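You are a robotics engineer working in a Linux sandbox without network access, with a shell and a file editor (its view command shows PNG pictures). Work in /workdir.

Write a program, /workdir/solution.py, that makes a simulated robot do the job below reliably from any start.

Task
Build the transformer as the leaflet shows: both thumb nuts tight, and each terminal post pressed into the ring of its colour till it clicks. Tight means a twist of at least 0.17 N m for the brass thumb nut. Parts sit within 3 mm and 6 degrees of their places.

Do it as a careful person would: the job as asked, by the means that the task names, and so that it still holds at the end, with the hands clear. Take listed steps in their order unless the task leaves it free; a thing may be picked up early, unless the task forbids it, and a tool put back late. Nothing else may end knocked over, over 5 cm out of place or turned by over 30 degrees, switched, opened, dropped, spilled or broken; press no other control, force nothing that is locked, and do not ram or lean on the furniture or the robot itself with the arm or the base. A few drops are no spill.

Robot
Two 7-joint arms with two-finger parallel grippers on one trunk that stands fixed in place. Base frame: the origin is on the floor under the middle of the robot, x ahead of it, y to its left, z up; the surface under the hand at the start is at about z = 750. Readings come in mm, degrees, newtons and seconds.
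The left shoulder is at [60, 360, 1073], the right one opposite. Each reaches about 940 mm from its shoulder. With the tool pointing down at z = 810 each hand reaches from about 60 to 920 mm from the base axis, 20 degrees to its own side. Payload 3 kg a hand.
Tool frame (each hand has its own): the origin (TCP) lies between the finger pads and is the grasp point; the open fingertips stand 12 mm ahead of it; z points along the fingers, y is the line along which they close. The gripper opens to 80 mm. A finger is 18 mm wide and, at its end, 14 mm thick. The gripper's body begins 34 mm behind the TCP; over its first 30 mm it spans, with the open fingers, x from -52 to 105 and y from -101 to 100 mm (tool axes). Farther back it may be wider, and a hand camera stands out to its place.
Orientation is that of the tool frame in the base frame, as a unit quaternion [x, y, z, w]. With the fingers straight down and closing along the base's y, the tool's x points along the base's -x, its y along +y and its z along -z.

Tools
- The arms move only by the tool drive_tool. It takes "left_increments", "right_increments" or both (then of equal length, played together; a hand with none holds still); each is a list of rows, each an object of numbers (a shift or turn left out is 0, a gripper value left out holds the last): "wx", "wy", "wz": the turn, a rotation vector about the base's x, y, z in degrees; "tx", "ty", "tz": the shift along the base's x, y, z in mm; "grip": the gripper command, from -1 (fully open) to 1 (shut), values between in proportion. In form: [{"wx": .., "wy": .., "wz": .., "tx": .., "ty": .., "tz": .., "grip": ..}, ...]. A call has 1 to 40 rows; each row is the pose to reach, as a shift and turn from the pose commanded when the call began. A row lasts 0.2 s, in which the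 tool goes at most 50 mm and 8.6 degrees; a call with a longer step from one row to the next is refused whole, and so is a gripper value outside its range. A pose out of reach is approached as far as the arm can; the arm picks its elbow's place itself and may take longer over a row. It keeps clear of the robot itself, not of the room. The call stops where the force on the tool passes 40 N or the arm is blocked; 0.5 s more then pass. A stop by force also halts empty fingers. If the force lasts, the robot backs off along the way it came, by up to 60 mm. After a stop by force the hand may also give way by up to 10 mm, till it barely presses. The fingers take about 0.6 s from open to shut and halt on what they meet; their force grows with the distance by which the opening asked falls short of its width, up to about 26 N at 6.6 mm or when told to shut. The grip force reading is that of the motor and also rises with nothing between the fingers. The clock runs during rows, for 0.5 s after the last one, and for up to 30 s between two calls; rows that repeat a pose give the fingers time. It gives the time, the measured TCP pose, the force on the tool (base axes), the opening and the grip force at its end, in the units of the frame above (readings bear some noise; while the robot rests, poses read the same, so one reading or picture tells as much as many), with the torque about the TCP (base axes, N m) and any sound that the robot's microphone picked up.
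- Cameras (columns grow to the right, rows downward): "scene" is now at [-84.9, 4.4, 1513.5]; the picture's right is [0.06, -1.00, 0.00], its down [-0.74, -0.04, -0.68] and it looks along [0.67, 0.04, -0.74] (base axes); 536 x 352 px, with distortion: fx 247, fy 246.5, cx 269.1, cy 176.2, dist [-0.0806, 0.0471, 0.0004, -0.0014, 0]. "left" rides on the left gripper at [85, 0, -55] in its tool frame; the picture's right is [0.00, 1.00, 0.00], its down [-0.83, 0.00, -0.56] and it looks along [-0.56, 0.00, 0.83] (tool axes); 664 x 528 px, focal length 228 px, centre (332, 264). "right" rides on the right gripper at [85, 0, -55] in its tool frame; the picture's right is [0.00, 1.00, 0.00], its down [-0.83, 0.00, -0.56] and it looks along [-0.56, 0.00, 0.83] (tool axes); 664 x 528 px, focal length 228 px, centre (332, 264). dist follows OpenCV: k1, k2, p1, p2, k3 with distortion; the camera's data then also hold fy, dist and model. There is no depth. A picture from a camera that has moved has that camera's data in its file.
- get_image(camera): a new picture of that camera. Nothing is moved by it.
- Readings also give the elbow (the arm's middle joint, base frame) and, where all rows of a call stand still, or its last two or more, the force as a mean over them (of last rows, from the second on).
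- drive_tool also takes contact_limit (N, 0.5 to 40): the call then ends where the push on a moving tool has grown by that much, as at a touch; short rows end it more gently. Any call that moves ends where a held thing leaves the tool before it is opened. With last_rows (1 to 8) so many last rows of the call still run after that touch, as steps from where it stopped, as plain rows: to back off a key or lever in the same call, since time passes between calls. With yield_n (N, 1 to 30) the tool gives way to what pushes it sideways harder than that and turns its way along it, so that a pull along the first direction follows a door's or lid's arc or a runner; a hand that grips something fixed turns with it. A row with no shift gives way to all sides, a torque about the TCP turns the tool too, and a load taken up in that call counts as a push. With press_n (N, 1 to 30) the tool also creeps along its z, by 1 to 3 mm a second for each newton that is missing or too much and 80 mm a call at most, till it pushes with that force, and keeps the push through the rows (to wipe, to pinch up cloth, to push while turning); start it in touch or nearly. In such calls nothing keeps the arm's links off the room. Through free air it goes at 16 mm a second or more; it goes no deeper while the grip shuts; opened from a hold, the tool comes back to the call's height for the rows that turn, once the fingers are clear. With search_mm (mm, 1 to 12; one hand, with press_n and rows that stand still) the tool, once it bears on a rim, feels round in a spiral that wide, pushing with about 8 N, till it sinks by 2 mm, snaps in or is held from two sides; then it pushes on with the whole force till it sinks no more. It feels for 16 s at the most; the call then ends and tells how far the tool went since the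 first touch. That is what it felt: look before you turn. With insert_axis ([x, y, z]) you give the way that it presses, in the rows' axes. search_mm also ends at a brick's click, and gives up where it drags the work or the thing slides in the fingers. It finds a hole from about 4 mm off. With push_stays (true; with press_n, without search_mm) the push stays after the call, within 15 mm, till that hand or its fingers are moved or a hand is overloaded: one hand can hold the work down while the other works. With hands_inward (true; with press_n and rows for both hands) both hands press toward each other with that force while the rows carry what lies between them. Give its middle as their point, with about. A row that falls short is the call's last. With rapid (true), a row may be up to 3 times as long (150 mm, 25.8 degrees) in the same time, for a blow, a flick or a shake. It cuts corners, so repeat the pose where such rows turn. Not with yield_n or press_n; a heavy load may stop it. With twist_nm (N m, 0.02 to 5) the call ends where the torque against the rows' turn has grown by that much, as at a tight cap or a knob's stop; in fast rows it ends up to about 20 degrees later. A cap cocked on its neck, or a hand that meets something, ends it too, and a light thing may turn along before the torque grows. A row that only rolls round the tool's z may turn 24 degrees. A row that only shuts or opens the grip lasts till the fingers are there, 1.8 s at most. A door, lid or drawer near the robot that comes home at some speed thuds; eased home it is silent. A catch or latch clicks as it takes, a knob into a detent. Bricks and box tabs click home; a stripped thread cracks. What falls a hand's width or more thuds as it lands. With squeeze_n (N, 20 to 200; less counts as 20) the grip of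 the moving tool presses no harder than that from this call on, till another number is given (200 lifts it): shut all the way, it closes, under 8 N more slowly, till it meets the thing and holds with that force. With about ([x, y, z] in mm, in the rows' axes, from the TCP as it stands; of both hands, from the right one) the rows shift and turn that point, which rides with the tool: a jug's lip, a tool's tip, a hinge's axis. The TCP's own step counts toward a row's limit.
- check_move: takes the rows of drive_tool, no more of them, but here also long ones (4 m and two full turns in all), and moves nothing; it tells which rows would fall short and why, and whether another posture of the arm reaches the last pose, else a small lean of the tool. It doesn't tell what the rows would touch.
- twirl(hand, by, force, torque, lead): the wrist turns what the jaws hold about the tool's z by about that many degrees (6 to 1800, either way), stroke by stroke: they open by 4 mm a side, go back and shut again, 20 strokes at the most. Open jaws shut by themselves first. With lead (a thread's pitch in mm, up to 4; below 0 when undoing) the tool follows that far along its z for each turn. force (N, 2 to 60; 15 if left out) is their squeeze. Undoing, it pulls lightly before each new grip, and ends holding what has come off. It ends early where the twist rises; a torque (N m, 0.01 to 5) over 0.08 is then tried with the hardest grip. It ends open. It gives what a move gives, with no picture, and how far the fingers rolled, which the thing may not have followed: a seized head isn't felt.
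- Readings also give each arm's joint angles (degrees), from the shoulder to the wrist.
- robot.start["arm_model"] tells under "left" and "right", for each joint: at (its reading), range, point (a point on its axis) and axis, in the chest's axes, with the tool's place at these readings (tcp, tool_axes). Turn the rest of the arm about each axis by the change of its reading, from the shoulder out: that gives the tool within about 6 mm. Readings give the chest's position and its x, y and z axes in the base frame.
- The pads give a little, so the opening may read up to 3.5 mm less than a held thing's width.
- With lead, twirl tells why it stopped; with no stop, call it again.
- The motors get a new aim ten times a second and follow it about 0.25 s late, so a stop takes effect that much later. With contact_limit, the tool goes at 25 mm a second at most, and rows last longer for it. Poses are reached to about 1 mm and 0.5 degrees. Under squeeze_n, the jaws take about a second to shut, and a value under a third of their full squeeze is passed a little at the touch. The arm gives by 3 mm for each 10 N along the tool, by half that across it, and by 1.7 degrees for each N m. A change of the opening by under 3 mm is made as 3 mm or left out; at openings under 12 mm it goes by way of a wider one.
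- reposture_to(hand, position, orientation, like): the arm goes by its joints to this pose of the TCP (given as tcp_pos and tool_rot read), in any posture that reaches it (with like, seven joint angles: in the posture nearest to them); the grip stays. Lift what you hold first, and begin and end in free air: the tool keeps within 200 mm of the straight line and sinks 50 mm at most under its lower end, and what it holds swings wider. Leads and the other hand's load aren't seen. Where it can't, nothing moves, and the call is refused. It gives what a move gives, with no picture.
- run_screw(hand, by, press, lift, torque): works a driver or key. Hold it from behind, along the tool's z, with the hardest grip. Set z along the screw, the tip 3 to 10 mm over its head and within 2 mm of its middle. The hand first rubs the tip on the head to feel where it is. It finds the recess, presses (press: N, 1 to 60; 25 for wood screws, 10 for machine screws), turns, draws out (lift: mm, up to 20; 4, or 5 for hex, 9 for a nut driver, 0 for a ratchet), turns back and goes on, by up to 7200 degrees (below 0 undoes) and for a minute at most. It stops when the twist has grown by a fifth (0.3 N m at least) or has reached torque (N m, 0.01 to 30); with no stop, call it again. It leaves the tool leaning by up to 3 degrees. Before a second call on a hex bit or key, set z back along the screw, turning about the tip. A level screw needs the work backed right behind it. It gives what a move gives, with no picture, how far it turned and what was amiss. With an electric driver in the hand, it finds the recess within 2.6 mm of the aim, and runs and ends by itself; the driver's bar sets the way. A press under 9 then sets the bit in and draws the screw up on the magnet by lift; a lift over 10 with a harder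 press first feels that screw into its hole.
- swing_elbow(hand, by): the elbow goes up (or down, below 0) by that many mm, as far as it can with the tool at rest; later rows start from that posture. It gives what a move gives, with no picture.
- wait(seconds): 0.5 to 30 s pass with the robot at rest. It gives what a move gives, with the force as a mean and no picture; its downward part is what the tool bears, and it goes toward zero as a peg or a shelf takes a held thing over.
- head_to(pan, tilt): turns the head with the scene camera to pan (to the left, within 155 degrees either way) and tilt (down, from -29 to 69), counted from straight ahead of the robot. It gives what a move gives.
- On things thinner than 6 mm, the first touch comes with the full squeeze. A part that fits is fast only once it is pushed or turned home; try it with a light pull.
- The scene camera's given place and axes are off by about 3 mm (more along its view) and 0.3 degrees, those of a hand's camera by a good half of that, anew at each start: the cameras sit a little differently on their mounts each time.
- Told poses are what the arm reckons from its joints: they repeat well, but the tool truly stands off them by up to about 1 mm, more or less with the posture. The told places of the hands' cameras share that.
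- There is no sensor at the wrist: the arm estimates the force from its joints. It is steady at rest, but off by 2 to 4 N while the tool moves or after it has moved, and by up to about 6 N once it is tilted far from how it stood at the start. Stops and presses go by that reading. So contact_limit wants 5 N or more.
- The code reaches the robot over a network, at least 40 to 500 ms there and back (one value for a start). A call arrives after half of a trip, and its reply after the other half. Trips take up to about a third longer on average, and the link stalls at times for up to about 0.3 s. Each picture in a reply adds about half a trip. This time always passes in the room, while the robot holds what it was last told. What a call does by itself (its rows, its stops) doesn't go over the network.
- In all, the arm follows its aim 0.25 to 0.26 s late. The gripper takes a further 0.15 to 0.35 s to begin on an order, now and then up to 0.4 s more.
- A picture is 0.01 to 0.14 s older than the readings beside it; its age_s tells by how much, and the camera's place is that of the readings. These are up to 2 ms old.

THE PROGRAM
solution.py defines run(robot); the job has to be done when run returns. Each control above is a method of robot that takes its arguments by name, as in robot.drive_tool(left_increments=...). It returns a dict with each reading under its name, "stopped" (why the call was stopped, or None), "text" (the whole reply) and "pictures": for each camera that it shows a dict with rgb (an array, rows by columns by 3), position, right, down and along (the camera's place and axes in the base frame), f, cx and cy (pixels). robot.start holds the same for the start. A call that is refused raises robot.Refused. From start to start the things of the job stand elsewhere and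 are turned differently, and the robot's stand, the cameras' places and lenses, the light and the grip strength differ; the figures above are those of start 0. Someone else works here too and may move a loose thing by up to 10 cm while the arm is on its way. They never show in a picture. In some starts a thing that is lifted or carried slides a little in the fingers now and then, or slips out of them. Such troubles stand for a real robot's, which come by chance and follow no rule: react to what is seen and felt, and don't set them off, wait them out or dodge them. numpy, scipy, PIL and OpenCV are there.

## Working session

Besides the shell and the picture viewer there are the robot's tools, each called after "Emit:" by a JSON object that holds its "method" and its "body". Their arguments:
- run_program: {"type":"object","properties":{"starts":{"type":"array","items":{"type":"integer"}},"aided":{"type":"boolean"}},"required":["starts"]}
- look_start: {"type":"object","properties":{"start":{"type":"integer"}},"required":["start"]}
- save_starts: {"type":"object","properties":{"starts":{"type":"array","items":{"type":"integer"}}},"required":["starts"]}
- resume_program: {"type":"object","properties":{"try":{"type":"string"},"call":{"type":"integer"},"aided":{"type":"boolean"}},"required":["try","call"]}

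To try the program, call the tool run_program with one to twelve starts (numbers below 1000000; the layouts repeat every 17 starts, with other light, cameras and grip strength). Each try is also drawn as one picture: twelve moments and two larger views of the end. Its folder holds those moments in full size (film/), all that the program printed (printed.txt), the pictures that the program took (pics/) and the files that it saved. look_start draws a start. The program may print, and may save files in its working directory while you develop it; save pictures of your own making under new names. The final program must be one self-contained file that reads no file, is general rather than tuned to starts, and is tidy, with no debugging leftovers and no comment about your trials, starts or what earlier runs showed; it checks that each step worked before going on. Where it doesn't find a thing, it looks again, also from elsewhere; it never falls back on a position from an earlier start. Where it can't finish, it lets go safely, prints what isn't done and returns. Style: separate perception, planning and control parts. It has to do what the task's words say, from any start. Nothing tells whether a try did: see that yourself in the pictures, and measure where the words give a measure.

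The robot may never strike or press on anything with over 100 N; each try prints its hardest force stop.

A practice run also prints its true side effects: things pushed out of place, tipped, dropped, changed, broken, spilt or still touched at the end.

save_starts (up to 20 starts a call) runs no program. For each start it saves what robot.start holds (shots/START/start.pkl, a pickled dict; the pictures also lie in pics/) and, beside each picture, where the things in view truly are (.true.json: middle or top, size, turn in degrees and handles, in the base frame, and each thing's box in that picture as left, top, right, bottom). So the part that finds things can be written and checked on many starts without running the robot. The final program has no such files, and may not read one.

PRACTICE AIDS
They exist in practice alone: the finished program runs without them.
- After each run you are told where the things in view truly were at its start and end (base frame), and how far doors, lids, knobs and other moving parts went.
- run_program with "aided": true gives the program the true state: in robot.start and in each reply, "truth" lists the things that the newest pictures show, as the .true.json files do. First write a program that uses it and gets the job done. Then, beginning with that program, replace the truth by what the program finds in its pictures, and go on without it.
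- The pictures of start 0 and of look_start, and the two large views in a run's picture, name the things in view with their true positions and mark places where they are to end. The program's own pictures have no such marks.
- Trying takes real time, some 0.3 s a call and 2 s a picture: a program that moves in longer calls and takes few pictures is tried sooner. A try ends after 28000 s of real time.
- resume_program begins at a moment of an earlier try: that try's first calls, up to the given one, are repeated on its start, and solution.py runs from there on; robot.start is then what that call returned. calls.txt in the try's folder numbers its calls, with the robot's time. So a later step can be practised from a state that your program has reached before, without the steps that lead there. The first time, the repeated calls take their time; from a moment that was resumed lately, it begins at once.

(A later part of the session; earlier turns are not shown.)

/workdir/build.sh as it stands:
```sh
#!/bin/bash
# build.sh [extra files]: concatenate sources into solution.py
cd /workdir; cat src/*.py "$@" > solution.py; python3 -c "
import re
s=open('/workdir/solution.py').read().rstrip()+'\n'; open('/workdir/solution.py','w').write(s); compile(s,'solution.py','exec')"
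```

Emit:
{"method": "run_program", "body": {"starts": [1717,1733,1722,1726,1718,1719]}}

```text
start 1717: the program ran to its end; ended at 1544 s after 718 calls; force stops 0; side effects: none; picture: runs/031_start1717/film.png
truly, at the start (base frame, mm): transformer core middle [648.0, 70.0, 820.0], turned -90.0 degrees; green spacer middle [519.0, 54.0, 755.0], turned 163.0 degrees; green spacer middle [604.0, 451.0, 755.0], turned 80.0 degrees; bare copper coil middle [440.0, 293.0, 762.0], turned -12.0 degrees; bare copper coil middle [561.0, 286.0, 762.0], turned -32.0 degrees; green spacer middle [703.0, 446.0, 755.0], turned 32.0 degrees; green spacer middle [552.0, 155.0, 755.0], turned 72.0 degrees; taped coil middle [468.0, 374.0, 760.0], turned -138.0 degrees; taped coil middle [465.0, 172.0, 760.0], turned -140.0 degrees; core yoke middle [765.0, 194.0, 758.0], turned 93.0 degrees; porcelain sleeve middle [585.0, -148.0, 757.0], turned 4.0 degrees; porcelain sleeve middle [531.0, -223.0, 757.0], turned -112.0 degrees; terminal board middle [708.0, -162.0, 766.0], turned -91.0 degrees; brass thumb nut middle [425.0, -211.0, 757.0], turned -24.0 degrees; brass thumb nut middle [782.0, -71.0, 757.0], turned -67.0 degrees; green terminal post middle [737.0, 36.0, 757.0], turned -92.0 degrees
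truly, at the end (base frame, mm): transformer core middle [648.0, 70.0, 820.0], turned -90.0 degrees; green spacer middle [648.0, 36.0, 817.0], turned -90.0 degrees; green spacer middle [648.0, 105.0, 817.0], turned 90.0 degrees; bare copper coil middle [648.0, 36.0, 800.0], turned 91.0 degrees; bare copper coil middle [647.0, 105.0, 800.0], turned -90.0 degrees; green spacer middle [648.0, 106.0, 783.0], turned -90.0 degrees; green spacer middle [648.0, 36.0, 783.0], turned 180.0 degrees; taped coil middle [648.0, 35.0, 832.0], turned -89.0 degrees; taped coil middle [648.0, 105.0, 832.0], turned -90.0 degrees; core yoke middle [648.0, 71.0, 853.0], turned 90.0 degrees; porcelain sleeve middle [649.0, -6.0, 868.0], turned 8.0 degrees; terminal board middle [648.0, 70.0, 879.0], turned -90.0 degrees; brass thumb nut middle [648.0, 146.0, 890.0], turned 49.0 degrees; brass thumb nut middle [648.0, -6.0, 890.0], turned -59.0 degrees; green terminal post middle [648.0, 48.0, 888.0], turned 90.0 degrees; black terminal post middle [648.0, 114.0, 888.0], turned 106.0 degrees
The transformer is built: both nuts are tight and all five posts have clicked home.

start 1733: the program ran to its end; ended at 1351 s after 555 calls; force stops 0; side effects: none; picture: runs/031_start1733/film.png
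truly, at the start (base frame, mm): transformer core middle [698.0, -30.0, 820.0], turned -90.0 degrees; green spacer middle [546.0, -155.0, 755.0], turned 61.0 degrees; green spacer middle [744.0, 232.0, 755.0], turned -39.0 degrees; bare copper coil middle [650.0, 377.0, 762.0], turned 67.0 degrees; bare copper coil middle [811.0, 313.0, 762.0], turned 106.0 degrees; green spacer middle [487.0, 345.0, 755.0], turned -17.0 degrees; green spacer middle [784.0, 115.0, 755.0], turned -36.0 degrees; taped coil middle [505.0, 157.0, 760.0], turned -65.0 degrees; taped coil middle [628.0, 176.0, 760.0], turned 148.0 degrees; core yoke middle [537.0, 16.0, 758.0], turned 153.0 degrees; porcelain sleeve middle [542.0, -446.0, 757.0], turned 2.0 degrees; porcelain sleeve middle [638.0, -320.0, 757.0], turned 78.0 degrees; terminal board middle [768.0, -277.0, 766.0], turned -88.0 degrees; brass thumb nut middle [621.0, -254.0, 757.0], turned 135.0 degrees; brass thumb nut middle [636.0, -188.0, 757.0], turned 155.0 degrees; green terminal post middle [597.0, -73.0, 757.0], turned -102.0 degrees
truly, at the end (base frame, mm): transformer core middle [643.0, 64.0, 820.0], turned -90.0 degrees; green spacer middle [643.0, 29.0, 783.0], turned 179.0 degrees; green spacer middle [644.0, 98.0, 783.0], turned 0.0 degrees; bare copper coil middle [642.0, 29.0, 800.0], turned 180.0 degrees; bare copper coil middle [644.0, 99.0, 800.0], turned -1.0 degrees; green spacer middle [642.0, 29.0, 817.0], turned 0.0 degrees; green spacer middle [644.0, 98.0, 817.0], turned -1.0 degrees; taped coil middle [643.0, 29.0, 832.0], turned 0.0 degrees; taped coil middle [644.0, 98.0, 832.0], turned 90.0 degrees; core yoke middle [643.0, 64.0, 853.0], turned 89.0 degrees; porcelain sleeve middle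 [643.0, -12.0, 868.0], turned 69.0 degrees; terminal board middle [643.0, 64.0, 879.0], turned -90.0 degrees; brass thumb nut middle [643.0, -12.0, 890.0], turned -102.0 degrees; brass thumb nut middle [644.0, 140.0, 890.0], turned 21.0 degrees; green terminal post middle [643.0, 42.0, 888.0], turned -57.0 degrees; black terminal post middle [644.0, 108.0, 888.0], turned -60.0 degrees
The transformer is built: both nuts are tight and all five posts have clicked home.

start 1722: the program ran to its end; ended at 1349 s after 559 calls; force stops 0; side effects: none; picture: runs/031_start1722/film.png
truly, at the start (base frame, mm): transformer core middle [693.0, -35.0, 820.0], turned 95.0 degrees; green spacer middle [569.0, 68.0, 755.0], turned 23.0 degrees; green spacer middle [606.0, 299.0, 755.0], turned -148.0 degrees; bare copper coil middle [716.0, 115.0, 762.0], turned -95.0 degrees; bare copper coil middle [684.0, 282.0, 762.0], turned -92.0 degrees; green spacer middle [639.0, 202.0, 755.0], turned 39.0 degrees; green spacer middle [780.0, 250.0, 755.0], turned 50.0 degrees; taped coil middle [800.0, 353.0, 760.0], turned -51.0 degrees; taped coil middle [793.0, -3.0, 760.0], turned 91.0 degrees; core yoke middle [485.0, -16.0, 758.0], turned 90.0 degrees; porcelain sleeve middle [630.0, -271.0, 757.0], turned 133.0 degrees; porcelain sleeve middle [806.0, -137.0, 757.0], turned -60.0 degrees; terminal board middle [789.0, -261.0, 766.0], turned -93.0 degrees; brass thumb nut middle [753.0, -430.0, 757.0], turned -77.0 degrees; brass thumb nut middle [544.0, -295.0, 757.0], turned -115.0 degrees; green terminal post middle [607.0, -359.0, 757.0], turned 82.0 degrees
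truly, at the end (base frame, mm): transformer core middle [693.0, -35.0, 820.0], turned 95.0 degrees; green spacer middle [696.0, -69.0, 783.0], turned 95.0 degrees; green spacer middle [696.0, -70.0, 817.0], turned -85.0 degrees; bare copper coil middle [689.0, 0.0, 800.0], turned -85.0 degrees; bare copper coil middle [696.0, -70.0, 800.0], turned 5.0 degrees; green spacer middle [689.0, 0.0, 817.0], turned 5.0 degrees; green spacer middle [689.0, -1.0, 783.0], turned 95.0 degrees; taped coil middle [689.0, 0.0, 832.0], turned 5.0 degrees; taped coil middle [696.0, -69.0, 832.0], turned -85.0 degrees; core yoke middle [692.0, -34.0, 853.0], turned 95.0 degrees; porcelain sleeve middle [700.0, -110.0, 868.0], turned -145.0 degrees; terminal board middle [693.0, -34.0, 879.0], turned -85.0 degrees; brass thumb nut middle [685.0, 41.0, 890.0], turned -126.0 degrees; brass thumb nut middle [700.0, -110.0, 890.0], turned 37.0 degrees; green terminal post middle [695.0, -56.0, 888.0], turned -13.0 degrees; black terminal post middle [688.0, 10.0, 888.0], turned 140.0 degrees
The transformer is built: both nuts are tight and all five posts have clicked home.

start 1726: the program ran to its end; ended at 1389 s after 581 calls; force stops 0; side effects: none; picture: runs/031_start1726/film.png
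truly, at the start (base frame, mm): transformer core middle [646.0, -30.0, 820.0], turned -89.0 degrees; green spacer middle [451.0, -42.0, 755.0], turned 37.0 degrees; green spacer middle [460.0, 145.0, 755.0], turned 104.0 degrees; bare copper coil middle [645.0, 176.0, 762.0], turned 80.0 degrees; bare copper coil middle [626.0, 319.0, 762.0], turned 63.0 degrees; green spacer middle [548.0, -25.0, 755.0], turned 179.0 degrees; green spacer middle [710.0, 276.0, 755.0], turned -1.0 degrees; taped coil middle [793.0, 279.0, 760.0], turned -179.0 degrees; taped coil middle [745.0, 114.0, 760.0], turned 169.0 degrees; core yoke middle [784.0, -29.0, 758.0], turned -89.0 degrees; porcelain sleeve middle [575.0, -185.0, 757.0], turned 59.0 degrees; porcelain sleeve middle [459.0, -304.0, 757.0], turned 174.0 degrees; terminal board middle [721.0, -286.0, 766.0], turned -90.0 degrees; brass thumb nut middle [845.0, -279.0, 757.0], turned -19.0 degrees; brass thumb nut middle [797.0, -205.0, 757.0], turned 44.0 degrees; green terminal post middle [550.0, -299.0, 757.0], turned 142.0 degrees
truly, at the end (base frame, mm): transformer core middle [646.0, -30.0, 820.0], turned -89.0 degrees; green spacer middle [645.0, -65.0, 817.0], turned -179.0 degrees; green spacer middle [646.0, -64.0, 783.0], turned 91.0 degrees; bare copper coil middle [646.0, 5.0, 800.0], turned -90.0 degrees; bare copper coil middle [646.0, -65.0, 800.0], turned -179.0 degrees; green spacer middle [645.0, 4.0, 817.0], turned 90.0 degrees; green spacer middle [646.0, 5.0, 783.0], turned -89.0 degrees; taped coil middle [645.0, 4.0, 832.0], turned 90.0 degrees; taped coil middle [646.0, -65.0, 832.0], turned -180.0 degrees; core yoke middle [646.0, -31.0, 853.0], turned -89.0 degrees; porcelain sleeve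 middle [647.0, -106.0, 868.0], turned -112.0 degrees; terminal board middle [645.0, -30.0, 879.0], turned -89.0 degrees; brass thumb nut middle [647.0, -106.0, 890.0], turned 34.0 degrees; brass thumb nut middle [645.0, 46.0, 890.0], turned 86.0 degrees; green terminal post middle [646.0, -52.0, 888.0], turned -58.0 degrees; black terminal post middle [645.0, 14.0, 888.0], turned 63.0 degrees
The transformer is built: both nuts are tight and all five posts have clicked home.

start 1718: the program ran to its end; ended at 1324 s after 565 calls; force stops 0; side effects: none; picture: runs/031_start1718/film.png
truly, at the start (base frame, mm): transformer core middle [748.0, 70.0, 820.0], turned -90.0 degrees; green spacer middle [673.0, 417.0, 755.0], turned -36.0 degrees; green spacer middle [549.0, 48.0, 755.0], turned 120.0 degrees; bare copper coil middle [586.0, 258.0, 762.0], turned -7.0 degrees; bare copper coil middle [818.0, 443.0, 762.0], turned -160.0 degrees; green spacer middle [734.0, 286.0, 755.0], turned -163.0 degrees; green spacer middle [839.0, 304.0, 755.0], turned -150.0 degrees; taped coil middle [625.0, 140.0, 760.0], turned 7.0 degrees; taped coil middle [648.0, 332.0, 760.0], turned 174.0 degrees; core yoke middle [851.0, 122.0, 758.0], turned 107.0 degrees; porcelain sleeve middle [631.0, -143.0, 757.0], turned 164.0 degrees; porcelain sleeve middle [851.0, -38.0, 757.0], turned -67.0 degrees; terminal board middle [814.0, -189.0, 766.0], turned -88.0 degrees; brass thumb nut middle [651.0, -234.0, 757.0], turned -20.0 degrees; brass thumb nut middle [687.0, -95.0, 757.0], turned -38.0 degrees; green terminal post middle [922.0, -173.0, 757.0], turned -91.0 degrees
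truly, at the end (base frame, mm): transformer core middle [748.0, 70.0, 820.0], turned -90.0 degrees; green spacer middle [748.0, 105.0, 817.0], turned 180.0 degrees; green spacer middle [748.0, 36.0, 783.0], turned 90.0 degrees; bare copper coil middle [748.0, 35.0, 800.0], turned 91.0 degrees; bare copper coil middle [748.0, 105.0, 800.0], turned 90.0 degrees; green spacer middle [747.0, 105.0, 783.0], turned 90.0 degrees; green spacer middle [748.0, 36.0, 817.0], turned 1.0 degrees; taped coil middle [748.0, 105.0, 832.0], turned -90.0 degrees; taped coil middle [748.0, 36.0, 832.0], turned -90.0 degrees; core yoke middle [747.0, 71.0, 853.0], turned 90.0 degrees; porcelain sleeve middle [749.0, -6.0, 868.0], turned 8.0 degrees; terminal board middle [748.0, 70.0, 879.0], turned -89.0 degrees; brass thumb nut middle [748.0, -6.0, 890.0], turned -174.0 degrees; brass thumb nut middle [747.0, 146.0, 890.0], turned 36.0 degrees; green terminal post middle [748.0, 48.0, 888.0], turned -89.0 degrees; black terminal post middle [747.0, 114.0, 888.0], turned 72.0 degrees
The transformer is built: both nuts are tight and all five posts have clicked home.

start 1719: the program ran to its end; ended at 1379 s after 584 calls; force stops 0; side effects: none; picture: runs/031_start1719/film.png
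truly, at the start (base frame, mm): transformer core middle [645.0, 17.0, 820.0], turned -97.0 degrees; green spacer middle [523.0, 65.0, 755.0], turned -45.0 degrees; green spacer middle [464.0, 261.0, 755.0], turned -53.0 degrees; bare copper coil middle [640.0, 342.0, 762.0], turned 124.0 degrees; bare copper coil middle [882.0, 284.0, 762.0], turned 31.0 degrees; green spacer middle [671.0, 426.0, 755.0], turned 68.0 degrees; green spacer middle [704.0, 191.0, 755.0], turned -73.0 degrees; taped coil middle [532.0, 367.0, 760.0], turned 128.0 degrees; taped coil middle [529.0, 161.0, 760.0], turned 56.0 degrees; core yoke middle [752.0, 31.0, 758.0], turned -89.0 degrees; porcelain sleeve middle [604.0, 179.0, 757.0], turned 94.0 degrees; porcelain sleeve middle [465.0, -43.0, 757.0], turned -96.0 degrees; terminal board middle [728.0, -230.0, 766.0], turned -90.0 degrees; brass thumb nut middle [794.0, -350.0, 757.0], turned 99.0 degrees; brass thumb nut middle [484.0, -237.0, 757.0], turned -104.0 degrees; green terminal post middle [743.0, -94.0, 757.0], turned -170.0 degrees
truly, at the end (base frame, mm): transformer core middle [645.0, 17.0, 820.0], turned -98.0 degrees; green spacer middle [640.0, -18.0, 783.0], turned -98.0 degrees; green spacer middle [641.0, -17.0, 817.0], turned -8.0 degrees; bare copper coil middle [650.0, 52.0, 800.0], turned 172.0 degrees; bare copper coil middle [641.0, -18.0, 800.0], turned 82.0 degrees; green spacer middle [649.0, 52.0, 817.0], turned -98.0 degrees; green spacer middle [650.0, 52.0, 783.0], turned 172.0 degrees; taped coil middle [641.0, -18.0, 832.0], turned -98.0 degrees; taped coil middle [649.0, 51.0, 832.0], turned -98.0 degrees; core yoke middle [645.0, 16.0, 853.0], turned -98.0 degrees; porcelain sleeve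 middle [635.0, -59.0, 868.0], turned -119.0 degrees; terminal board middle [645.0, 17.0, 879.0], turned -97.0 degrees; brass thumb nut middle [655.0, 92.0, 890.0], turned 176.0 degrees; brass thumb nut middle [634.0, -59.0, 890.0], turned -51.0 degrees; black terminal post middle [651.0, 60.0, 888.0], turned -76.0 degrees; blue terminal post middle [639.0, -27.0, 888.0], turned -109.0 degrees
The transformer is built: both nuts are tight and all five posts have clicked home.
```

```bash
cd /workdir; for s in 1717 1733 1722 1726 1718 1719; do echo "== $s"; ./ev 031_start$s; grep -E " swing" runs/031_start$s/log.txt | tr '\n' ' '; echo; grep -E "^ core" runs/031_start$s/log.txt | sed -E 's/.* q([0-9.]+) .*/\1/' | sort -n | head -4 | tr '\n' ' '; echo; done; ls runs/031_start1717
```

```text
== 1717
SURVEY yellow post q0.47 missing []
 #97 t155 r 15r [494.8 200.2 810.7] F [0.2 0.4 0.1] op 19.0 STOP stopped in row 6 (right hand): the held thing left the tool
TROUBLE the right arm was stopped: stopped in row 6 (right hand): the held thing left the tool; the commanded pose is now the measured one
 #205 t325 l 12r [479.1 266.9 809.5] F [-1.7 0.5 2. ] op 0.0 STOP stopped in row 7 (left hand): the held thing left the tool
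TROUBLE the left arm was stopped: stopped in row 7 (left hand): the held thing left the tool; the commanded pose is now the measured one
 follow rack 120 False q0.56 [ 647.6 -182.4 750. ] 90.0 rest0
 #220 t342 l 11r [486.4 203.3 810.3] F [-0.6 -0.6 2. ] op 12.5 STOP stopped in row 8 (left hand): the held thing left the tool
TROUBLE the left arm was stopped: stopped in row 8 (left hand): the held thing left the tool; the commanded pose is now the measured one
 follow rack 120 False q0.56 [ 647.6 -182.4 750. ] 90.0 rest0
 resists False
 follow yellow post 50 False q0.47 [ 737.7 -513.2 750. ] -175.2 rest0
 follow yellow post 220 False q0.47 [ 737.7 -513.2 750. ] -175.2 rest0
TROUBLE the yellow post is not where it was
TROUBLE there is no way to get at a yellow post
 follow rack 120 False q0.89 [ 648. -184.7 750. ] 90.2 rest0
SURVEY missing []
 #601 t1346 r 26r [549.4 32.7 884.3] F [ 1.1 -0.6 0.3] op 0.0 STOP stopped in row 17 (right hand): the held thing left the tool heard: thud
TROUBLE the right arm was stopped: stopped in row 17 (right hand): the held thing left the tool; the commanded pose is now the measured one
TROUBLE the right hand met something 15 mm short of its aim
TROUBLE the right hand met something 13 mm short of its aim
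TROUBLE the right hand met something 10 mm short of its aim
 #682 t1476 r 11r [515.1 -74.2 793.9] F [ 0.2 -1.6 -0.7] op 0.0 STOP stopped in row 11 (right hand): the held thing left the tool
TROUBLE the right arm was stopped: stopped in row 11 (right hand): the held thing left the tool; the commanded pose is now the measured one
  #232 t362 r swing_elbow {'by': 200} [478.7 275.2 823.5] F [ 1.4 -1.9 -0.9] op 64.2   swing 0.4 q0.75  swing 0.1 q0.83   #487 t1140 l swing_elbow {'by': 200} [647.5 101.7 971.2] F [-1.7 -0.4  4.4] op 13.8    #701 t1517 r swing_elbow {'by': 200} [648.2  16.1 971.8] F [-1.3 -2.1 -2.1] op 13.8  
0.70 0.72 0.72 0.72 
== 1733
SURVEY missing []
 resists False
 #403 t1059 r 26r [ 594.1 -236.9 809.2] F [ 0.2 -1.9 0.4] op 0.0 STOP stopped in row 20 (right hand): the held thing left the tool
TROUBLE the right arm was stopped: stopped in row 20 (right hand): the held thing left the tool; the commanded pose is now the measured one
 follow rack 120 False q0.86 [ 698.4 -285.2 750. ] 89.9 rest0
 #509 t1263 r 15r [826. -29.5 820.1] F [-0.9 0.5 -0.3] op 44.4 STOP stopped in row 14 (right hand): the arm was blocked (forearm on something outside) the right forearm l
TROUBLE the right arm was stopped: stopped in row 14 (right hand): the arm was blocked (forearm on something outside); the commanded pose is now the measured one
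  #173 t307 r swing_elbow {'by': 200} [642.9 -65.1 894.5] F [-1.7 -0.4  0. ] op 49.0   swing 1.0 q0.80  swing 0.2 q0.83   #382 t1022 r swing_elbow {'by': 200} [702.3   6.1 970.5] F [-0.6 -0.4 -0.2] op 13.7    #420 t1090 r swing_elbow {'by': 200} [702.1 -15.  971.3] F [-0.2 -0.6  0.3] op 13.7    #436 t1118 r swing_elbow {'by': 200} [ 845.9 -410.7  821.3] F [ 0.4 -0.9 -0.3] op 28.1  
0.66 0.69 0.70 0.70 
== 1722
SURVEY missing []
TROUBLE the jaws read 0 mm on the nut
 resists False
  #195 t343 r swing_elbow {'by': 200} [791.1  -3.6 823.2] F [-0.3  0.   1. ] op 64.1   swing 0.1 q0.78  swing 0.3 q0.86   #445 t1138 r swing_elbow {'by': 200} [694.7 -19.  970.9] F [-0.7  0.8 -0.7] op 13.7    #536 t1304 r swing_elbow {'by': 200} [ 607.4 -410.6  821.3] F [-1.   0.7  1. ] op 28.1    #543 t1317 r swing_elbow {'by': 200} [697.  -88.3 970.2] F [-1.7  2.  -0.2] op 13.7  
0.69 0.71 0.72 0.72 
== 1726
SURVEY missing []
 core False q0.22 [789.5 -40.1 750. ] -75.5
 resists False
  #143 t258 l swing_elbow {'by': 200} [646.    9.  901.5] F [ 0.5 -0.9 -0.1] op 26.2    #209 t388 r swing_elbow {'by': 200} [591.3 -65.1 898.4] F [-1.6  0.7  0.2] op 49.8   swing 0.2 q0.67   #291 t533 r swing_elbow {'by': 200} [ 721.8 -287.4  831.4] F [-0.2  1.2  0.7] op 61.9   swing 0.2 q0.85   #419 t1105 l swing_elbow {'by': 200} [645.7  21.9 970.7] F [-1.3 -1.8  0.9] op 13.8  
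0.22 0.63 0.64 0.65 
== 1718
SURVEY missing []
 #73 t121 l 18r [728.9 291.7 809.5] F [0.4 1.4 0.3] op 0.0 STOP stopped in row 7 (left hand): the held thing left the tool
TROUBLE the left arm was stopped: stopped in row 7 (left hand): the held thing left the tool; the commanded pose is now the measured one
 resists False
 swing 1.5 q0.75  swing 0.6 q0.86   #449 t1106 r swing_elbow {'by': 200} [743.5  85.8 970.2] F [ 1.3  0.4 -2. ] op 13.5    #548 t1287 r swing_elbow {'by': 200} [748.3  18.8 971.8] F [ 1.6 -0.8 -1. ] op 13.7  
0.63 0.69 0.69 0.70 
== 1719
SURVEY missing []
 resists False
 swing 0.4 q0.79  swing 0.1 q0.86   #318 t658 l swing_elbow {'by': 200} [ 484.5 -238.2  819.2] F [-0.1 -1.7  1.4] op 39.0    #452 t1170 r swing_elbow {'by': 200} [ 708.4 -388.1  821.5] F [2.4 2.7 0.8] op 28.1  
0.66 0.67 0.69 0.69 
calls.txt
film
film.png
log.txt
pics
printed.txt
solution.py
states.pkl
```

View /workdir/runs/031_start1722/film.png

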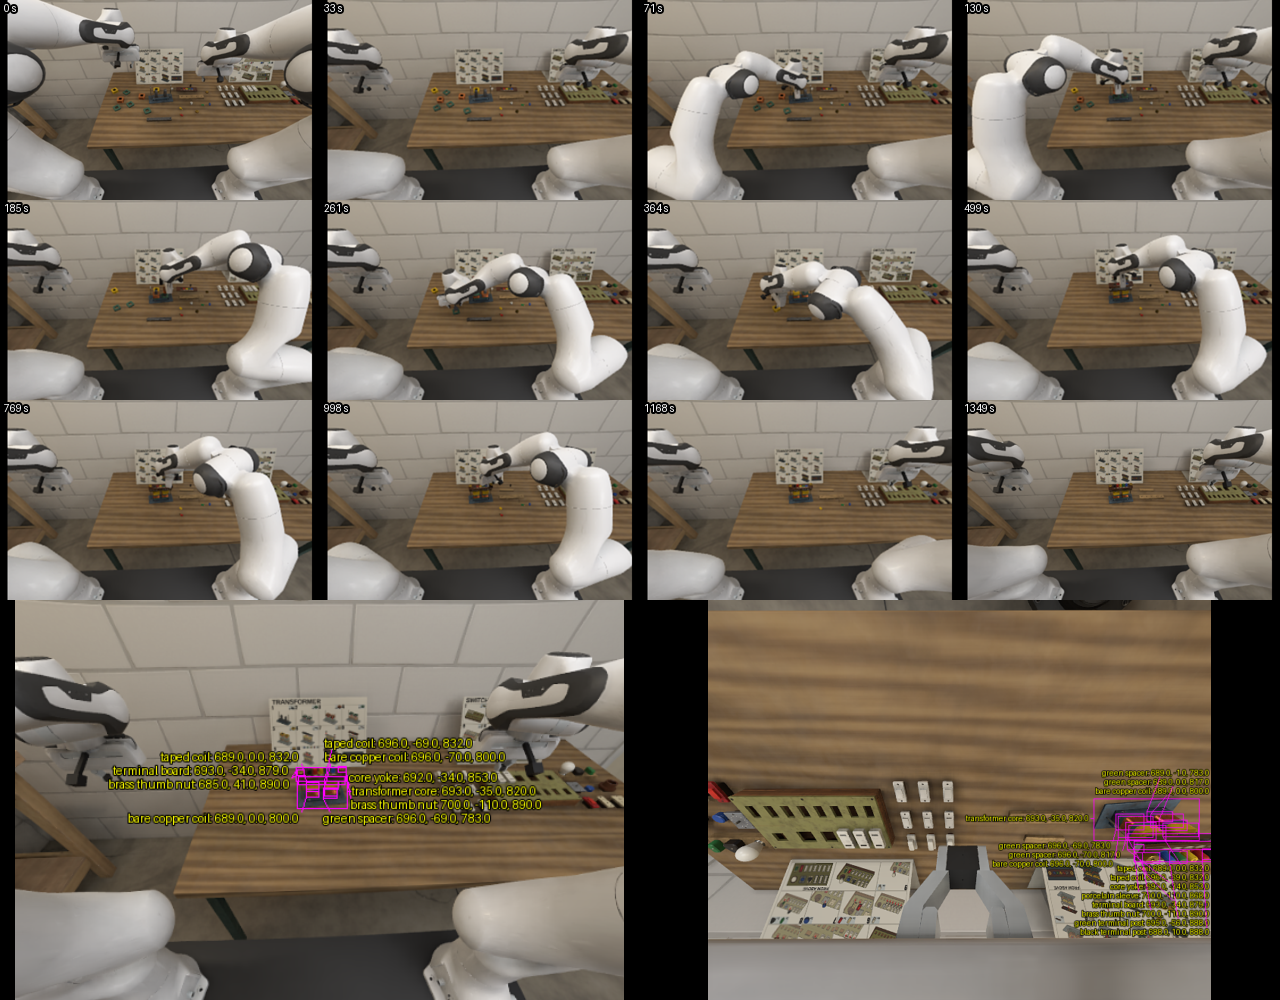

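```bash
cd /workdir; ./lg 031_start1733 260 | grep -n -B22 -A22 "forearm on" | cut -d: -f2- | sed -E 's/^[0-9]+-//' ; grep -n "DRAG" runs/031_start1733/log.txt
```

```text
 follow green post 50 True q0.73 [539.7 -50.5 750. ] -107.2 rest0
ADVANCE after #473 the green post
TAKE right green post [539.7 -50.5 750. ] -107.2 yaw180 l-50.0 s0.0 r0.0 a0.0 g7.0 
 follow green post 50 True q0.82 [539.8 -51.2 750. ] -105.2 rest0
 settled err [0.5 0.2 0.5] off [0. 0. 0.]
OVER x22.0 yaw210
 hold q0.75 [ 1.1 -0.2 15.9] d[ 0.3 -0.2  0.4] [ 0. -0.  0.]
 core True q0.85 [698.1 -30.1 750. ] -89.6
 settled err [0.2 0.1 0.4] off [0. 0. 0.]
 height 13.1 (seat 8.0 entry 18.0)
PRESS
 core True q0.91 [698.1 -29.6 750. ] -89.6
 settled err [ 0.4 -0.5  0.4] off [0. 0. 0.]
 26} [699.2 -51.8 915.4] F [-11.3  -5.2  27. ] op 0.0  heard: snap
ADVANCE after #497 the blue post
TAKE right board [698.1 -29.6 875. ] -89.6 yaw0 l0.0 s0.0 r0.0 a0 g7 
 core True q0.91 [698. -30. 750.] -89.7
 settled err [-0.   0.1 -0.2] off [0. 0. 0.]
DRAG to [638.1  74.3 875. ] -89.6
 core True q0.91 [643.3  63.8 750. ] -90.3
ADVANCE after #507 the blue post
TAKE right blue post [842.5 -44.6 750. ] -84.6 yaw90 l-30 s0 r0 a0 g7 
  #509 t1263 r 15r  [826.  -29.5 820.1] F [-0.9  0.5 -0.3] op 44.4 STOP stopped in row 14 (right hand): the arm was blocked (forearm on something outside) the right forearm leant on something, up to 21 N
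TROUBLE the right arm was stopped: stopped in row 14 (right hand): the arm was blocked (forearm on something outside); the commanded pose is now the measured one
CLEAR [826.  -29.5 820.1]
  #510 t1264 r 1r  [826.1 -29.7 820.2] F [-0.6  0.4 -0.4] op 44.4  the right forearm leant on something, up to 7 N
  #511 t1264 r 1r  [826.1 -29.7 820.2] F [-0.8  0.5 -0.3] op 44.4  the right forearm leant on something, up to 5 N
  #512 t1266 r 6r  [825.6 -30.3 873.7] F [ 0.6 -0.1 -0.3] op 44.4  the right forearm leant on something, up to 8 N
 block
 follow rack 120 True q0.86 [ 697.6 -284.6  750. ] 90.0 rest0
 review missing [] 
ADVANCE after #518 the blue post
TAKE right blue post [841.1 -44.1 750. ] -87.7 yaw180 l-30 s-28 r-12 a0 g7 
 follow blue post 50 True q0.76 [841.9 -44.3 750. ] -88.7 rest0
 settled err [0.6 0.5 0.6] off [0. 0. 0.]
DOWN [ 590. -125.  750.] -30.0
 follow blue post 50 True q0.73 [ 586.9 -130.1  750. ] -29.5 rest0
ADVANCE after #532 the blue post
TAKE right blue post [ 586.9 -130.1  750. ] -29.5 yaw180 l-50.0 s0.0 r0.0 a0.0 g7.0 
 follow blue post 50 True q0.85 [ 586.9 -129.8  750. ] -28.5 rest0
 settled err [0.1 0.  0.7] off [0. 0. 0.]
OVER x44.0 yaw180
 hold q0.88 [ 0.7  0.3 15.5] d[-0.2  0.3 -0.4] [-0. -0. -0.]
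 core True q0.94 [643.   64.7 750. ] -90.3
 settled err [ 0.3 -0.1 -0. ] off [0. 0. 0.]
 height 13.3 (seat 8.0 entry 18.0)
724:DRAG to [638.1  74.3 875. ] -89.6
```

```bash
cd /workdir; ./lg 031_start1717 200 | sed -n '/#601 /,/#690 /p' | head -70
```

```text
  #601 t1346 r 26r  [549.4  32.7 884.3] F [ 1.1 -0.6  0.3] op 0.0 STOP stopped in row 17 (right hand): the held thing left the tool heard: thud
TROUBLE the right arm was stopped: stopped in row 17 (right hand): the held thing left the tool; the commanded pose is now the measured one
CLEAR [549.4  32.7 884.3]
 block
 follow rack 120 True q0.60 [ 648.1 -183.1  750. ] 90.1 rest0
 review missing [] 
ADVANCE after #609 the green post
TAKE right green post [578.2  28.2 750. ] 176.9 yaw180 l-50.0 s0.0 r0.0 a0.0 g7.0 
 follow green post 50 True q0.87 [579.6  26.6 750. ] 173.8 rest0
 settled err [0.1 0.6 0.5] off [0. 0. 0.]
OVER x22.0 yaw210
 hold q0.48 [ 0.8 -0.  15.3] d[-0.1 -0.  -0.3] [0. 0. 0.]
 core True q0.91 [647.6  70.6 750. ] -89.6
 settled err [-0.4  0.  -0.1] off [-0.4 -0.2 -0. ]
 height 12.7 (seat 8.0 entry 18.0)
PRESS
 core True q0.93 [648.2  69.9 750. ] -89.7
 settled err [ 0.2  0.5 -0.1] off [0. 0. 0.]
  #634 t1405 r 10r {'press_n': 26} [648.8  48.8 915.3] F [-9.8 -6.5 25.7] op 0.0  heard: snap
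ADVANCE after #635 the blue post
TAKE right blue post [ 618.1 -366.2  750. ] -83.3 yaw180 l-50.0 s0.0 r0.0 a0.0 g7.0 
 follow blue post 50 True q0.82 [ 617.7 -365.8  750. ] -84.9 rest0
  #641 t1417 r 6r {'contact_limit': 14.0} [ 617.9 -368.1  782.9] F [-2.6 -1.3  2.2] op 28.1 STOP stopped in row 5 (right hand): the force on the tool changed by as much as was asked
  #642 t1418 r 4r {'contact_limit': 14.0} [ 618.2 -368.2  781.6] F [-2.6  0.2  2.7] op 28.1 STOP stopped in row 3 (right hand): the force on the tool changed by as much as was asked
TROUBLE the right hand met something 15 mm short of its aim
CLEAR [ 618.2 -368.2  781.6]
 block
 follow rack 120 True q0.76 [ 648.7 -183.7  750. ] 90.2 rest0
 review missing [] 
ADVANCE after #648 the blue post
TAKE right blue post [ 617.1 -365.7  750. ] -89.6 yaw180 l-50.0 s0.0 r0.0 a0.0 g7.0 
 follow blue post 50 True q0.82 [ 617.3 -365.8  750. ] -84.0 rest0
  #653 t1435 r 6r {'contact_limit': 14.0} [ 618.2 -367.   779.4] F [-0.1 -2.  -0.3] op 28.1 STOP stopped in row 6 (right hand): the force on the tool changed by as much as was asked
  #654 t1436 r 3r {'contact_limit': 14.0} [ 618.  -367.6  778.9] F [-1.9 -1.4 -0.4] op 28.1 STOP stopped in row 3 (right hand): the force on the tool changed by as much as was asked
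TROUBLE the right hand met something 13 mm short of its aim
CLEAR [ 618.  -367.6  778.9]
 block
 follow rack 120 True q0.80 [ 648.4 -183.4  750. ] 90.1 rest0
 review missing [] 
ADVANCE after #660 the blue post
TAKE right blue post [ 617.4 -365.6  750. ] -83.1 yaw180 l-50.0 s0.0 r0.0 a0.0 g7.0 
 follow blue post 50 True q0.80 [ 617.5 -366.1  750. ] -84.2 rest0
  #665 t1453 r 6r {'contact_limit': 14.0} [ 618.1 -367.5  777.4] F [-1.4 -0.7  1. ] op 28.3 STOP stopped in row 6 (right hand): the force on the tool changed by as much as was asked
  #666 t1454 r 3r {'contact_limit': 14.0} [ 617.8 -368.1  776.3] F [-1.3 -0.2  0.4] op 28.3 STOP stopped in row 3 (right hand): the force on the tool changed by as much as was asked
TROUBLE the right hand met something 10 mm short of its aim
CLEAR [ 617.8 -368.1  776.3]
 block
 follow rack 120 True q0.81 [ 648.6 -183.9  750. ] 90.1 rest0
 review missing [] 
ADVANCE after #672 the blue post
TAKE right blue post [ 617.6 -365.7  750. ] -82.8 yaw0 l0 s0 r0 a0 g7 
 follow blue post 50 True q0.73 [ 616.9 -366.1  750. ] -85.9 rest0
 settled err [0.3 0.4 0.4] off [ 0.5 -1.   0.5]
DOWN [515. -75. 750.] -45.0
  #682 t1476 r 11r  [515.1 -74.2 793.9] F [ 0.2 -1.6 -0.7] op 0.0 STOP stopped in row 11 (right hand): the held thing left the tool
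TROUBLE the right arm was stopped: stopped in row 11 (right hand): the held thing left the tool; the commanded pose is now the measured one
CLEAR [515.1 -74.2 793.9]
 block
 follow rack 120 True q0.65 [ 647.5 -183.2  750. ] 89.9 rest0
 review missing [] 
ADVANCE after #690 the blue post
```

```bash
cd /workdir; head -c 600 runs/031_start1717/calls.txt; echo; grep -E "^ *(639|640|641|642|643)\b" runs/031_start1717/calls.txt | cut -c1-600; ls runs/031_start1717/pics | tail -30 | tr '\n' ' '; cat cp.py; cat rs.py
```

```text
1 1.2 s drive_tool
2 1.3 s get_image
3 2.8 s drive_tool
4 4.8 s drive_tool
5 4.8 s get_image
6 6.3 s drive_tool
7 7.9 s drive_tool
8 8.0 s get_image
9 10.1 s drive_tool
10 10.1 s get_image
11 12.2 s drive_tool
12 12.3 s get_image
13 14.2 s drive_tool
14 14.3 s get_image
15 17.1 s drive_tool
16 18.5 s drive_tool
17 18.6 s get_image
18 20.7 s drive_tool
19 20.8 s get_image
20 23.1 s drive_tool
21 23.1 s get_image
22 25.7 s drive_tool
23 25.8 s get_image
24 28.5 s drive_tool
25 35.0 s check_move
26 39.8 s drive_tool
27 39.9 s get_image
28 41.0 s check_move
29 44.0 s drive_tool
30 44.1 s get_image
639 1413.8 s get_image
640 1415.1 s drive_tool
641 1416.8 s drive_tool
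642 1418.1 s drive_tool
643 1418.9 s drive_tool
665_left.json 665_left.png 671_right.json 671_right.png 677_right.json 677_right.png 687_right.json 687_right.png 696_right.json 696_right.png 705_right.json 705_right.png 708_right.json 708_right.png 717_right.json 717_right.png 720_right.json 720_right.png 729_right.json 729_right.png 732_right.json 732_right.png 748_left.json 748_left.png 753_right.json 753_right.png 760_right.json 760_right.png 770_right.json 770_right.png from load import *
import os
def pic(run,n):
    "n: number of the call in log.txt"
    imgs=[(int(m.group(1)),m.group(2)) for m in re.finditer(r'#(\d+) image (\w+)',open(f'/workdir/runs/{run}/log.txt').read())]
    fs=[f for f in sorted(glob.glob(f'/workdir/runs/{run}/pics/*.png'),key=lambda f:int(os.path.basename(f).split('_')[0])) if not os.path.basename(f).startswith('000')]
    if len(fs)!=len(imgs): fs=fs[len(fs)-len(imgs):]
    f=fs[[i for i,_ in imgs].index(n)]
    p=json.load(open(f[:-4]+'.json')); p['rgb']=cv2.imread(f)[:,:,::-1]
    return p
def state(run,n):
    S,bare=pickle.load(open(f'/workdir/runs/{run}/states.pkl','rb')); st=S[n]; w=World()
    for t,(f,r,s,q) in zip(w.things,st['things']): t.frame,t.rest,t.seat,t.quality=f,None if r is None else t.kind.rests[r],s,q
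    w.fixtures=[Thing(BLOCK,f,BLOCK.rests[0]) for f in st['fixtures']]
    if bare is not None:
        m=w.bench=BenchMap.__new__(BenchMap); m.grid=area_grid(BENCH_AREA,MAP_STEP,TABLE); m.bare=bare
        m.room=ndimage.distance_transform_edt(m.bare)*MAP_STEP; m.points = m._standing(); w.first_map=m
    return w,st
def view(run,n):
    w,st=state(run,n); mount,wood,aim,op,held,hold=st['hands'][st['hand']]
    return View(pic(run,n),op,mount,wood),w,(None if held is None else w.things[held]),hold
def crop(p,box=(150,60,514,400),z=1.5):
    return cv2.resize(gam(p['rgb'][box[1]:box[3],box[0]:box[2],::-1]),None,fx=z,fy=z,interpolation=cv2.INTER_CUBIC)[::-1,::-1]
if __name__=='__main__':
    ns=sys.argv[2:]; tile([crop(pic(sys.argv[1],int(n)),z=1.2 if len(ns)>4 else 1.7) for n in ns],3 if len(ns)>4 else 2)
# rs.py RUN n : writes resume.py for the state at ADVANCE after #n (n>0: at picture n); prints the call number to resume at
import sys,pickle,zlib,base64,re
run,n=sys.argv[1],int(sys.argv[2])
S,bare=pickle.load(open(f'/workdir/runs/{run}/states.pkl','rb'))
st=S[-n] if -n in S else S[n]
open('/workdir/resume.py','w').write('\nRESUME = %r\n'%base64.b64encode(zlib.compress(pickle.dumps((n,st,bare)))).decode())
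log=open(f'/workdir/runs/{run}/log.txt').read()
t=[m.group(2) for m in re.finditer(r'#(\d+) t(\d+)',log) if int(m.group(1))<=n][-1]; print('time',t)
print([l for l in open(f'/workdir/runs/{run}/calls.txt') if re.search(rf'\b{t}\.\d|\b{int(t)-1}\.[5-9]',l)][:6])
```

```bash
cd /workdir; cat > solution.py <<'E'
def run(robot):
    t = robot.start["text"]
    print("\n".join(l for l in t.split("\n") if not l.startswith("left"))[:1500])
    robot.head_to(pan=-25, tilt=45)
    robot.get_image(camera="scene")
    robot.get_image(camera="right")
    robot.get_image(camera="left")
E
```

```text
(no output)
```

Emit:
{"method": "resume_program", "body": {"try": "031_start1717", "call": 641}}

```text
start 1717: the program ran to its end; ended at 1419 s after 4 calls; force stops 0; side effects: sb switch5 is still touched; picture: runs/032_start1717/film.png
truly, at the start (base frame, mm): transformer core middle [648.0, 70.0, 820.0], turned -90.0 degrees; green spacer middle [519.0, 54.0, 755.0], turned 163.0 degrees; green spacer middle [604.0, 451.0, 755.0], turned 80.0 degrees; bare copper coil middle [440.0, 293.0, 762.0], turned -12.0 degrees; bare copper coil middle [561.0, 286.0, 762.0], turned -32.0 degrees; green spacer middle [703.0, 446.0, 755.0], turned 32.0 degrees; green spacer middle [552.0, 155.0, 755.0], turned 72.0 degrees; taped coil middle [468.0, 374.0, 760.0], turned -138.0 degrees; taped coil middle [465.0, 172.0, 760.0], turned -140.0 degrees; core yoke middle [765.0, 194.0, 758.0], turned 93.0 degrees; porcelain sleeve middle [585.0, -148.0, 757.0], turned 4.0 degrees; porcelain sleeve middle [531.0, -223.0, 757.0], turned -112.0 degrees; terminal board middle [708.0, -162.0, 766.0], turned -91.0 degrees; brass thumb nut middle [425.0, -211.0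, 757.0], turned -24.0 degrees; brass thumb nut middle [782.0, -71.0, 757.0], turned -67.0 degrees; green terminal post middle [737.0, 36.0, 757.0], turned -92.0 degrees
truly, at the end (base frame, mm): transformer core middle [648.0, 70.0, 820.0], turned -90.0 degrees; green spacer middle [648.0, 36.0, 817.0], turned -90.0 degrees; green spacer middle [648.0, 105.0, 817.0], turned 90.0 degrees; bare copper coil middle [648.0, 36.0, 800.0], turned 91.0 degrees; bare copper coil middle [647.0, 105.0, 800.0], turned -90.0 degrees; green spacer middle [648.0, 106.0, 783.0], turned -90.0 degrees; green spacer middle [648.0, 36.0, 783.0], turned 180.0 degrees; taped coil middle [648.0, 35.0, 832.0], turned -89.0 degrees; taped coil middle [648.0, 105.0, 832.0], turned -90.0 degrees; core yoke middle [648.0, 71.0, 853.0], turned 90.0 degrees; porcelain sleeve middle [648.0, 146.0, 868.0], turned 123.0 degrees; terminal board middle [648.0, 70.0, 879.0], turned -90.0 degrees; brass thumb nut middle [648.0, 146.0, 890.0], turned 49.0 degrees; brass thumb nut middle [648.0, -6.0, 890.0], turned -59.0 degrees; green terminal post middle [648.0, 48.0, 888.0], turned 90.0 degrees; black terminal post middle [648.0, 114.0, 888.0], turned 106.0 degrees
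time: 1416.8
right_tcp_pos: [617.9, -367.8, 783.1]
right_tool_rot: [0.616, 0.667, 0.286, -0.306]
right_contact_force: [-2.6, -1.3, 2.2]
right_moment: [-0.23, -0.17, -0.37]
right_opening: 28.1
right_finger_force: 0.0
right_joint angles: [-10.0, 40.0, -3.4, 109.3, 56.0, 65.1, 31.6]
right_elbow: [320.9, -411.1, 1262.0]
right joints allow a turn about the tool's z of: [90.0, -300.0]
chest position: [0.1, 0.3, 1072.9]
chest axes: [[1.0, 0.0, 0.0], [0.0, 1.0, -0.0001], [0.0, 0.0001, 1.0]]
head pan, tilt: [6.3, 48.8]
stopped in row 5 (right hand): the force on the tool changed by as much as was asked; the commanded pose now lies on the row's line, as far along as the tool got
```

Emit:
{"method": "resume_program", "body": {"try": "031_start1733", "call": 509}}

```text
start 1733: the program ran to its end; ended at 1265 s after 4 calls; force stops 0; side effects: tf nut0 is still touched; picture: runs/033_start1733/film.png
truly, at the start (base frame, mm): transformer core middle [698.0, -30.0, 820.0], turned -90.0 degrees; green spacer middle [546.0, -155.0, 755.0], turned 61.0 degrees; green spacer middle [744.0, 232.0, 755.0], turned -39.0 degrees; bare copper coil middle [650.0, 377.0, 762.0], turned 67.0 degrees; bare copper coil middle [811.0, 313.0, 762.0], turned 106.0 degrees; green spacer middle [487.0, 345.0, 755.0], turned -17.0 degrees; green spacer middle [784.0, 115.0, 755.0], turned -36.0 degrees; taped coil middle [505.0, 157.0, 760.0], turned -65.0 degrees; taped coil middle [628.0, 176.0, 760.0], turned 148.0 degrees; core yoke middle [537.0, 16.0, 758.0], turned 153.0 degrees; porcelain sleeve middle [542.0, -446.0, 757.0], turned 2.0 degrees; porcelain sleeve middle [638.0, -320.0, 757.0], turned 78.0 degrees; terminal board middle [768.0, -277.0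, 766.0], turned -88.0 degrees; brass thumb nut middle [621.0, -254.0, 757.0], turned 135.0 degrees; brass thumb nut middle [636.0, -188.0, 757.0], turned 155.0 degrees; green terminal post middle [597.0, -73.0, 757.0], turned -102.0 degrees
truly, at the end (base frame, mm): transformer core middle [643.0, 64.0, 820.0], turned -90.0 degrees; green spacer middle [643.0, 29.0, 783.0], turned 179.0 degrees; green spacer middle [644.0, 98.0, 783.0], turned 0.0 degrees; bare copper coil middle [642.0, 29.0, 800.0], turned 180.0 degrees; bare copper coil middle [644.0, 99.0, 800.0], turned -1.0 degrees; green spacer middle [642.0, 29.0, 817.0], turned 0.0 degrees; green spacer middle [644.0, 98.0, 817.0], turned -1.0 degrees; taped coil middle [643.0, 29.0, 832.0], turned 0.0 degrees; taped coil middle [644.0, 98.0, 832.0], turned 90.0 degrees; core yoke middle [643.0, 64.0, 853.0], turned 89.0 degrees; porcelain sleeve middle [644.0, 140.0, 868.0], turned 108.0 degrees; terminal board middle [643.0, 63.0, 879.0], turned -90.0 degrees; brass thumb nut middle [644.0, 140.0, 890.0], turned 21.0 degrees; green terminal post middle [643.0, 42.0, 888.0], turned -57.0 degrees; black terminal post middle [644.0, 108.0, 888.0], turned -60.0 degrees; blue terminal post middle [842.0, -40.0, 757.0], turned -89.0 degrees
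time: 1262.7
right_tcp_pos: [826.0, -29.5, 820.2]
right_tool_rot: [0.97, -0.012, 0.243, 0.005]
right_contact_force: [-0.9, 0.5, -0.3]
right_moment: [0.19, -0.18, 0.2]
right_opening: 44.4
right_finger_force: 0.1
right_joint angles: [20.2, 62.6, 5.7, 65.5, -33.4, 29.9, -131.1]
right_elbow: [355.9, -243.0, 1146.1]
right joints allow a turn about the tool's z of: [290.0, -80.0]
the right forearm leant on something, up to 21 N
chest position: [-0.3, 0.0, 1072.8]
chest axes: [[1.0, -0.0001, 0.0003], [0.0001, 1.0, 0.0], [-0.0003, 0.0, 1.0]]
head pan, tilt: [0.7, 46.2]
stops so far: 1
stopped in row 14 (right hand): the arm was blocked (forearm on something outside); the commanded pose is now the measured one
```

```bash
cd /workdir; ./build.sh dev.py; ls runs/032_start1717/pics runs/033_start1733/pics; python - <<'E'
import cv2,glob,numpy as np
ims=[]
for r in ('032_start1717','033_start1733'):
    fs=sorted(glob.glob(f'/workdir/runs/{r}/pics/*.png'))
    sc=[f for f in fs if 'scene' in f][-1]; lf=[f for f in fs if 'left' in f][-1]
    a=cv2.resize(cv2.imread(sc),(804,528),interpolation=cv2.INTER_CUBIC); b=cv2.imread(lf)[::-1,::-1]
    ims.append(np.hstack([a,b]))
cv2.imwrite('/workdir/v.png',np.vstack(ims))
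E
```

```text
runs/032_start1717/pics:
701_scene.json
701_scene.png
702_right.json
702_right.png
703_left.json
703_left.png

runs/033_start1733/pics:
567_scene.json
567_scene.png
568_right.json
568_right.png
569_left.json
569_left.png
```

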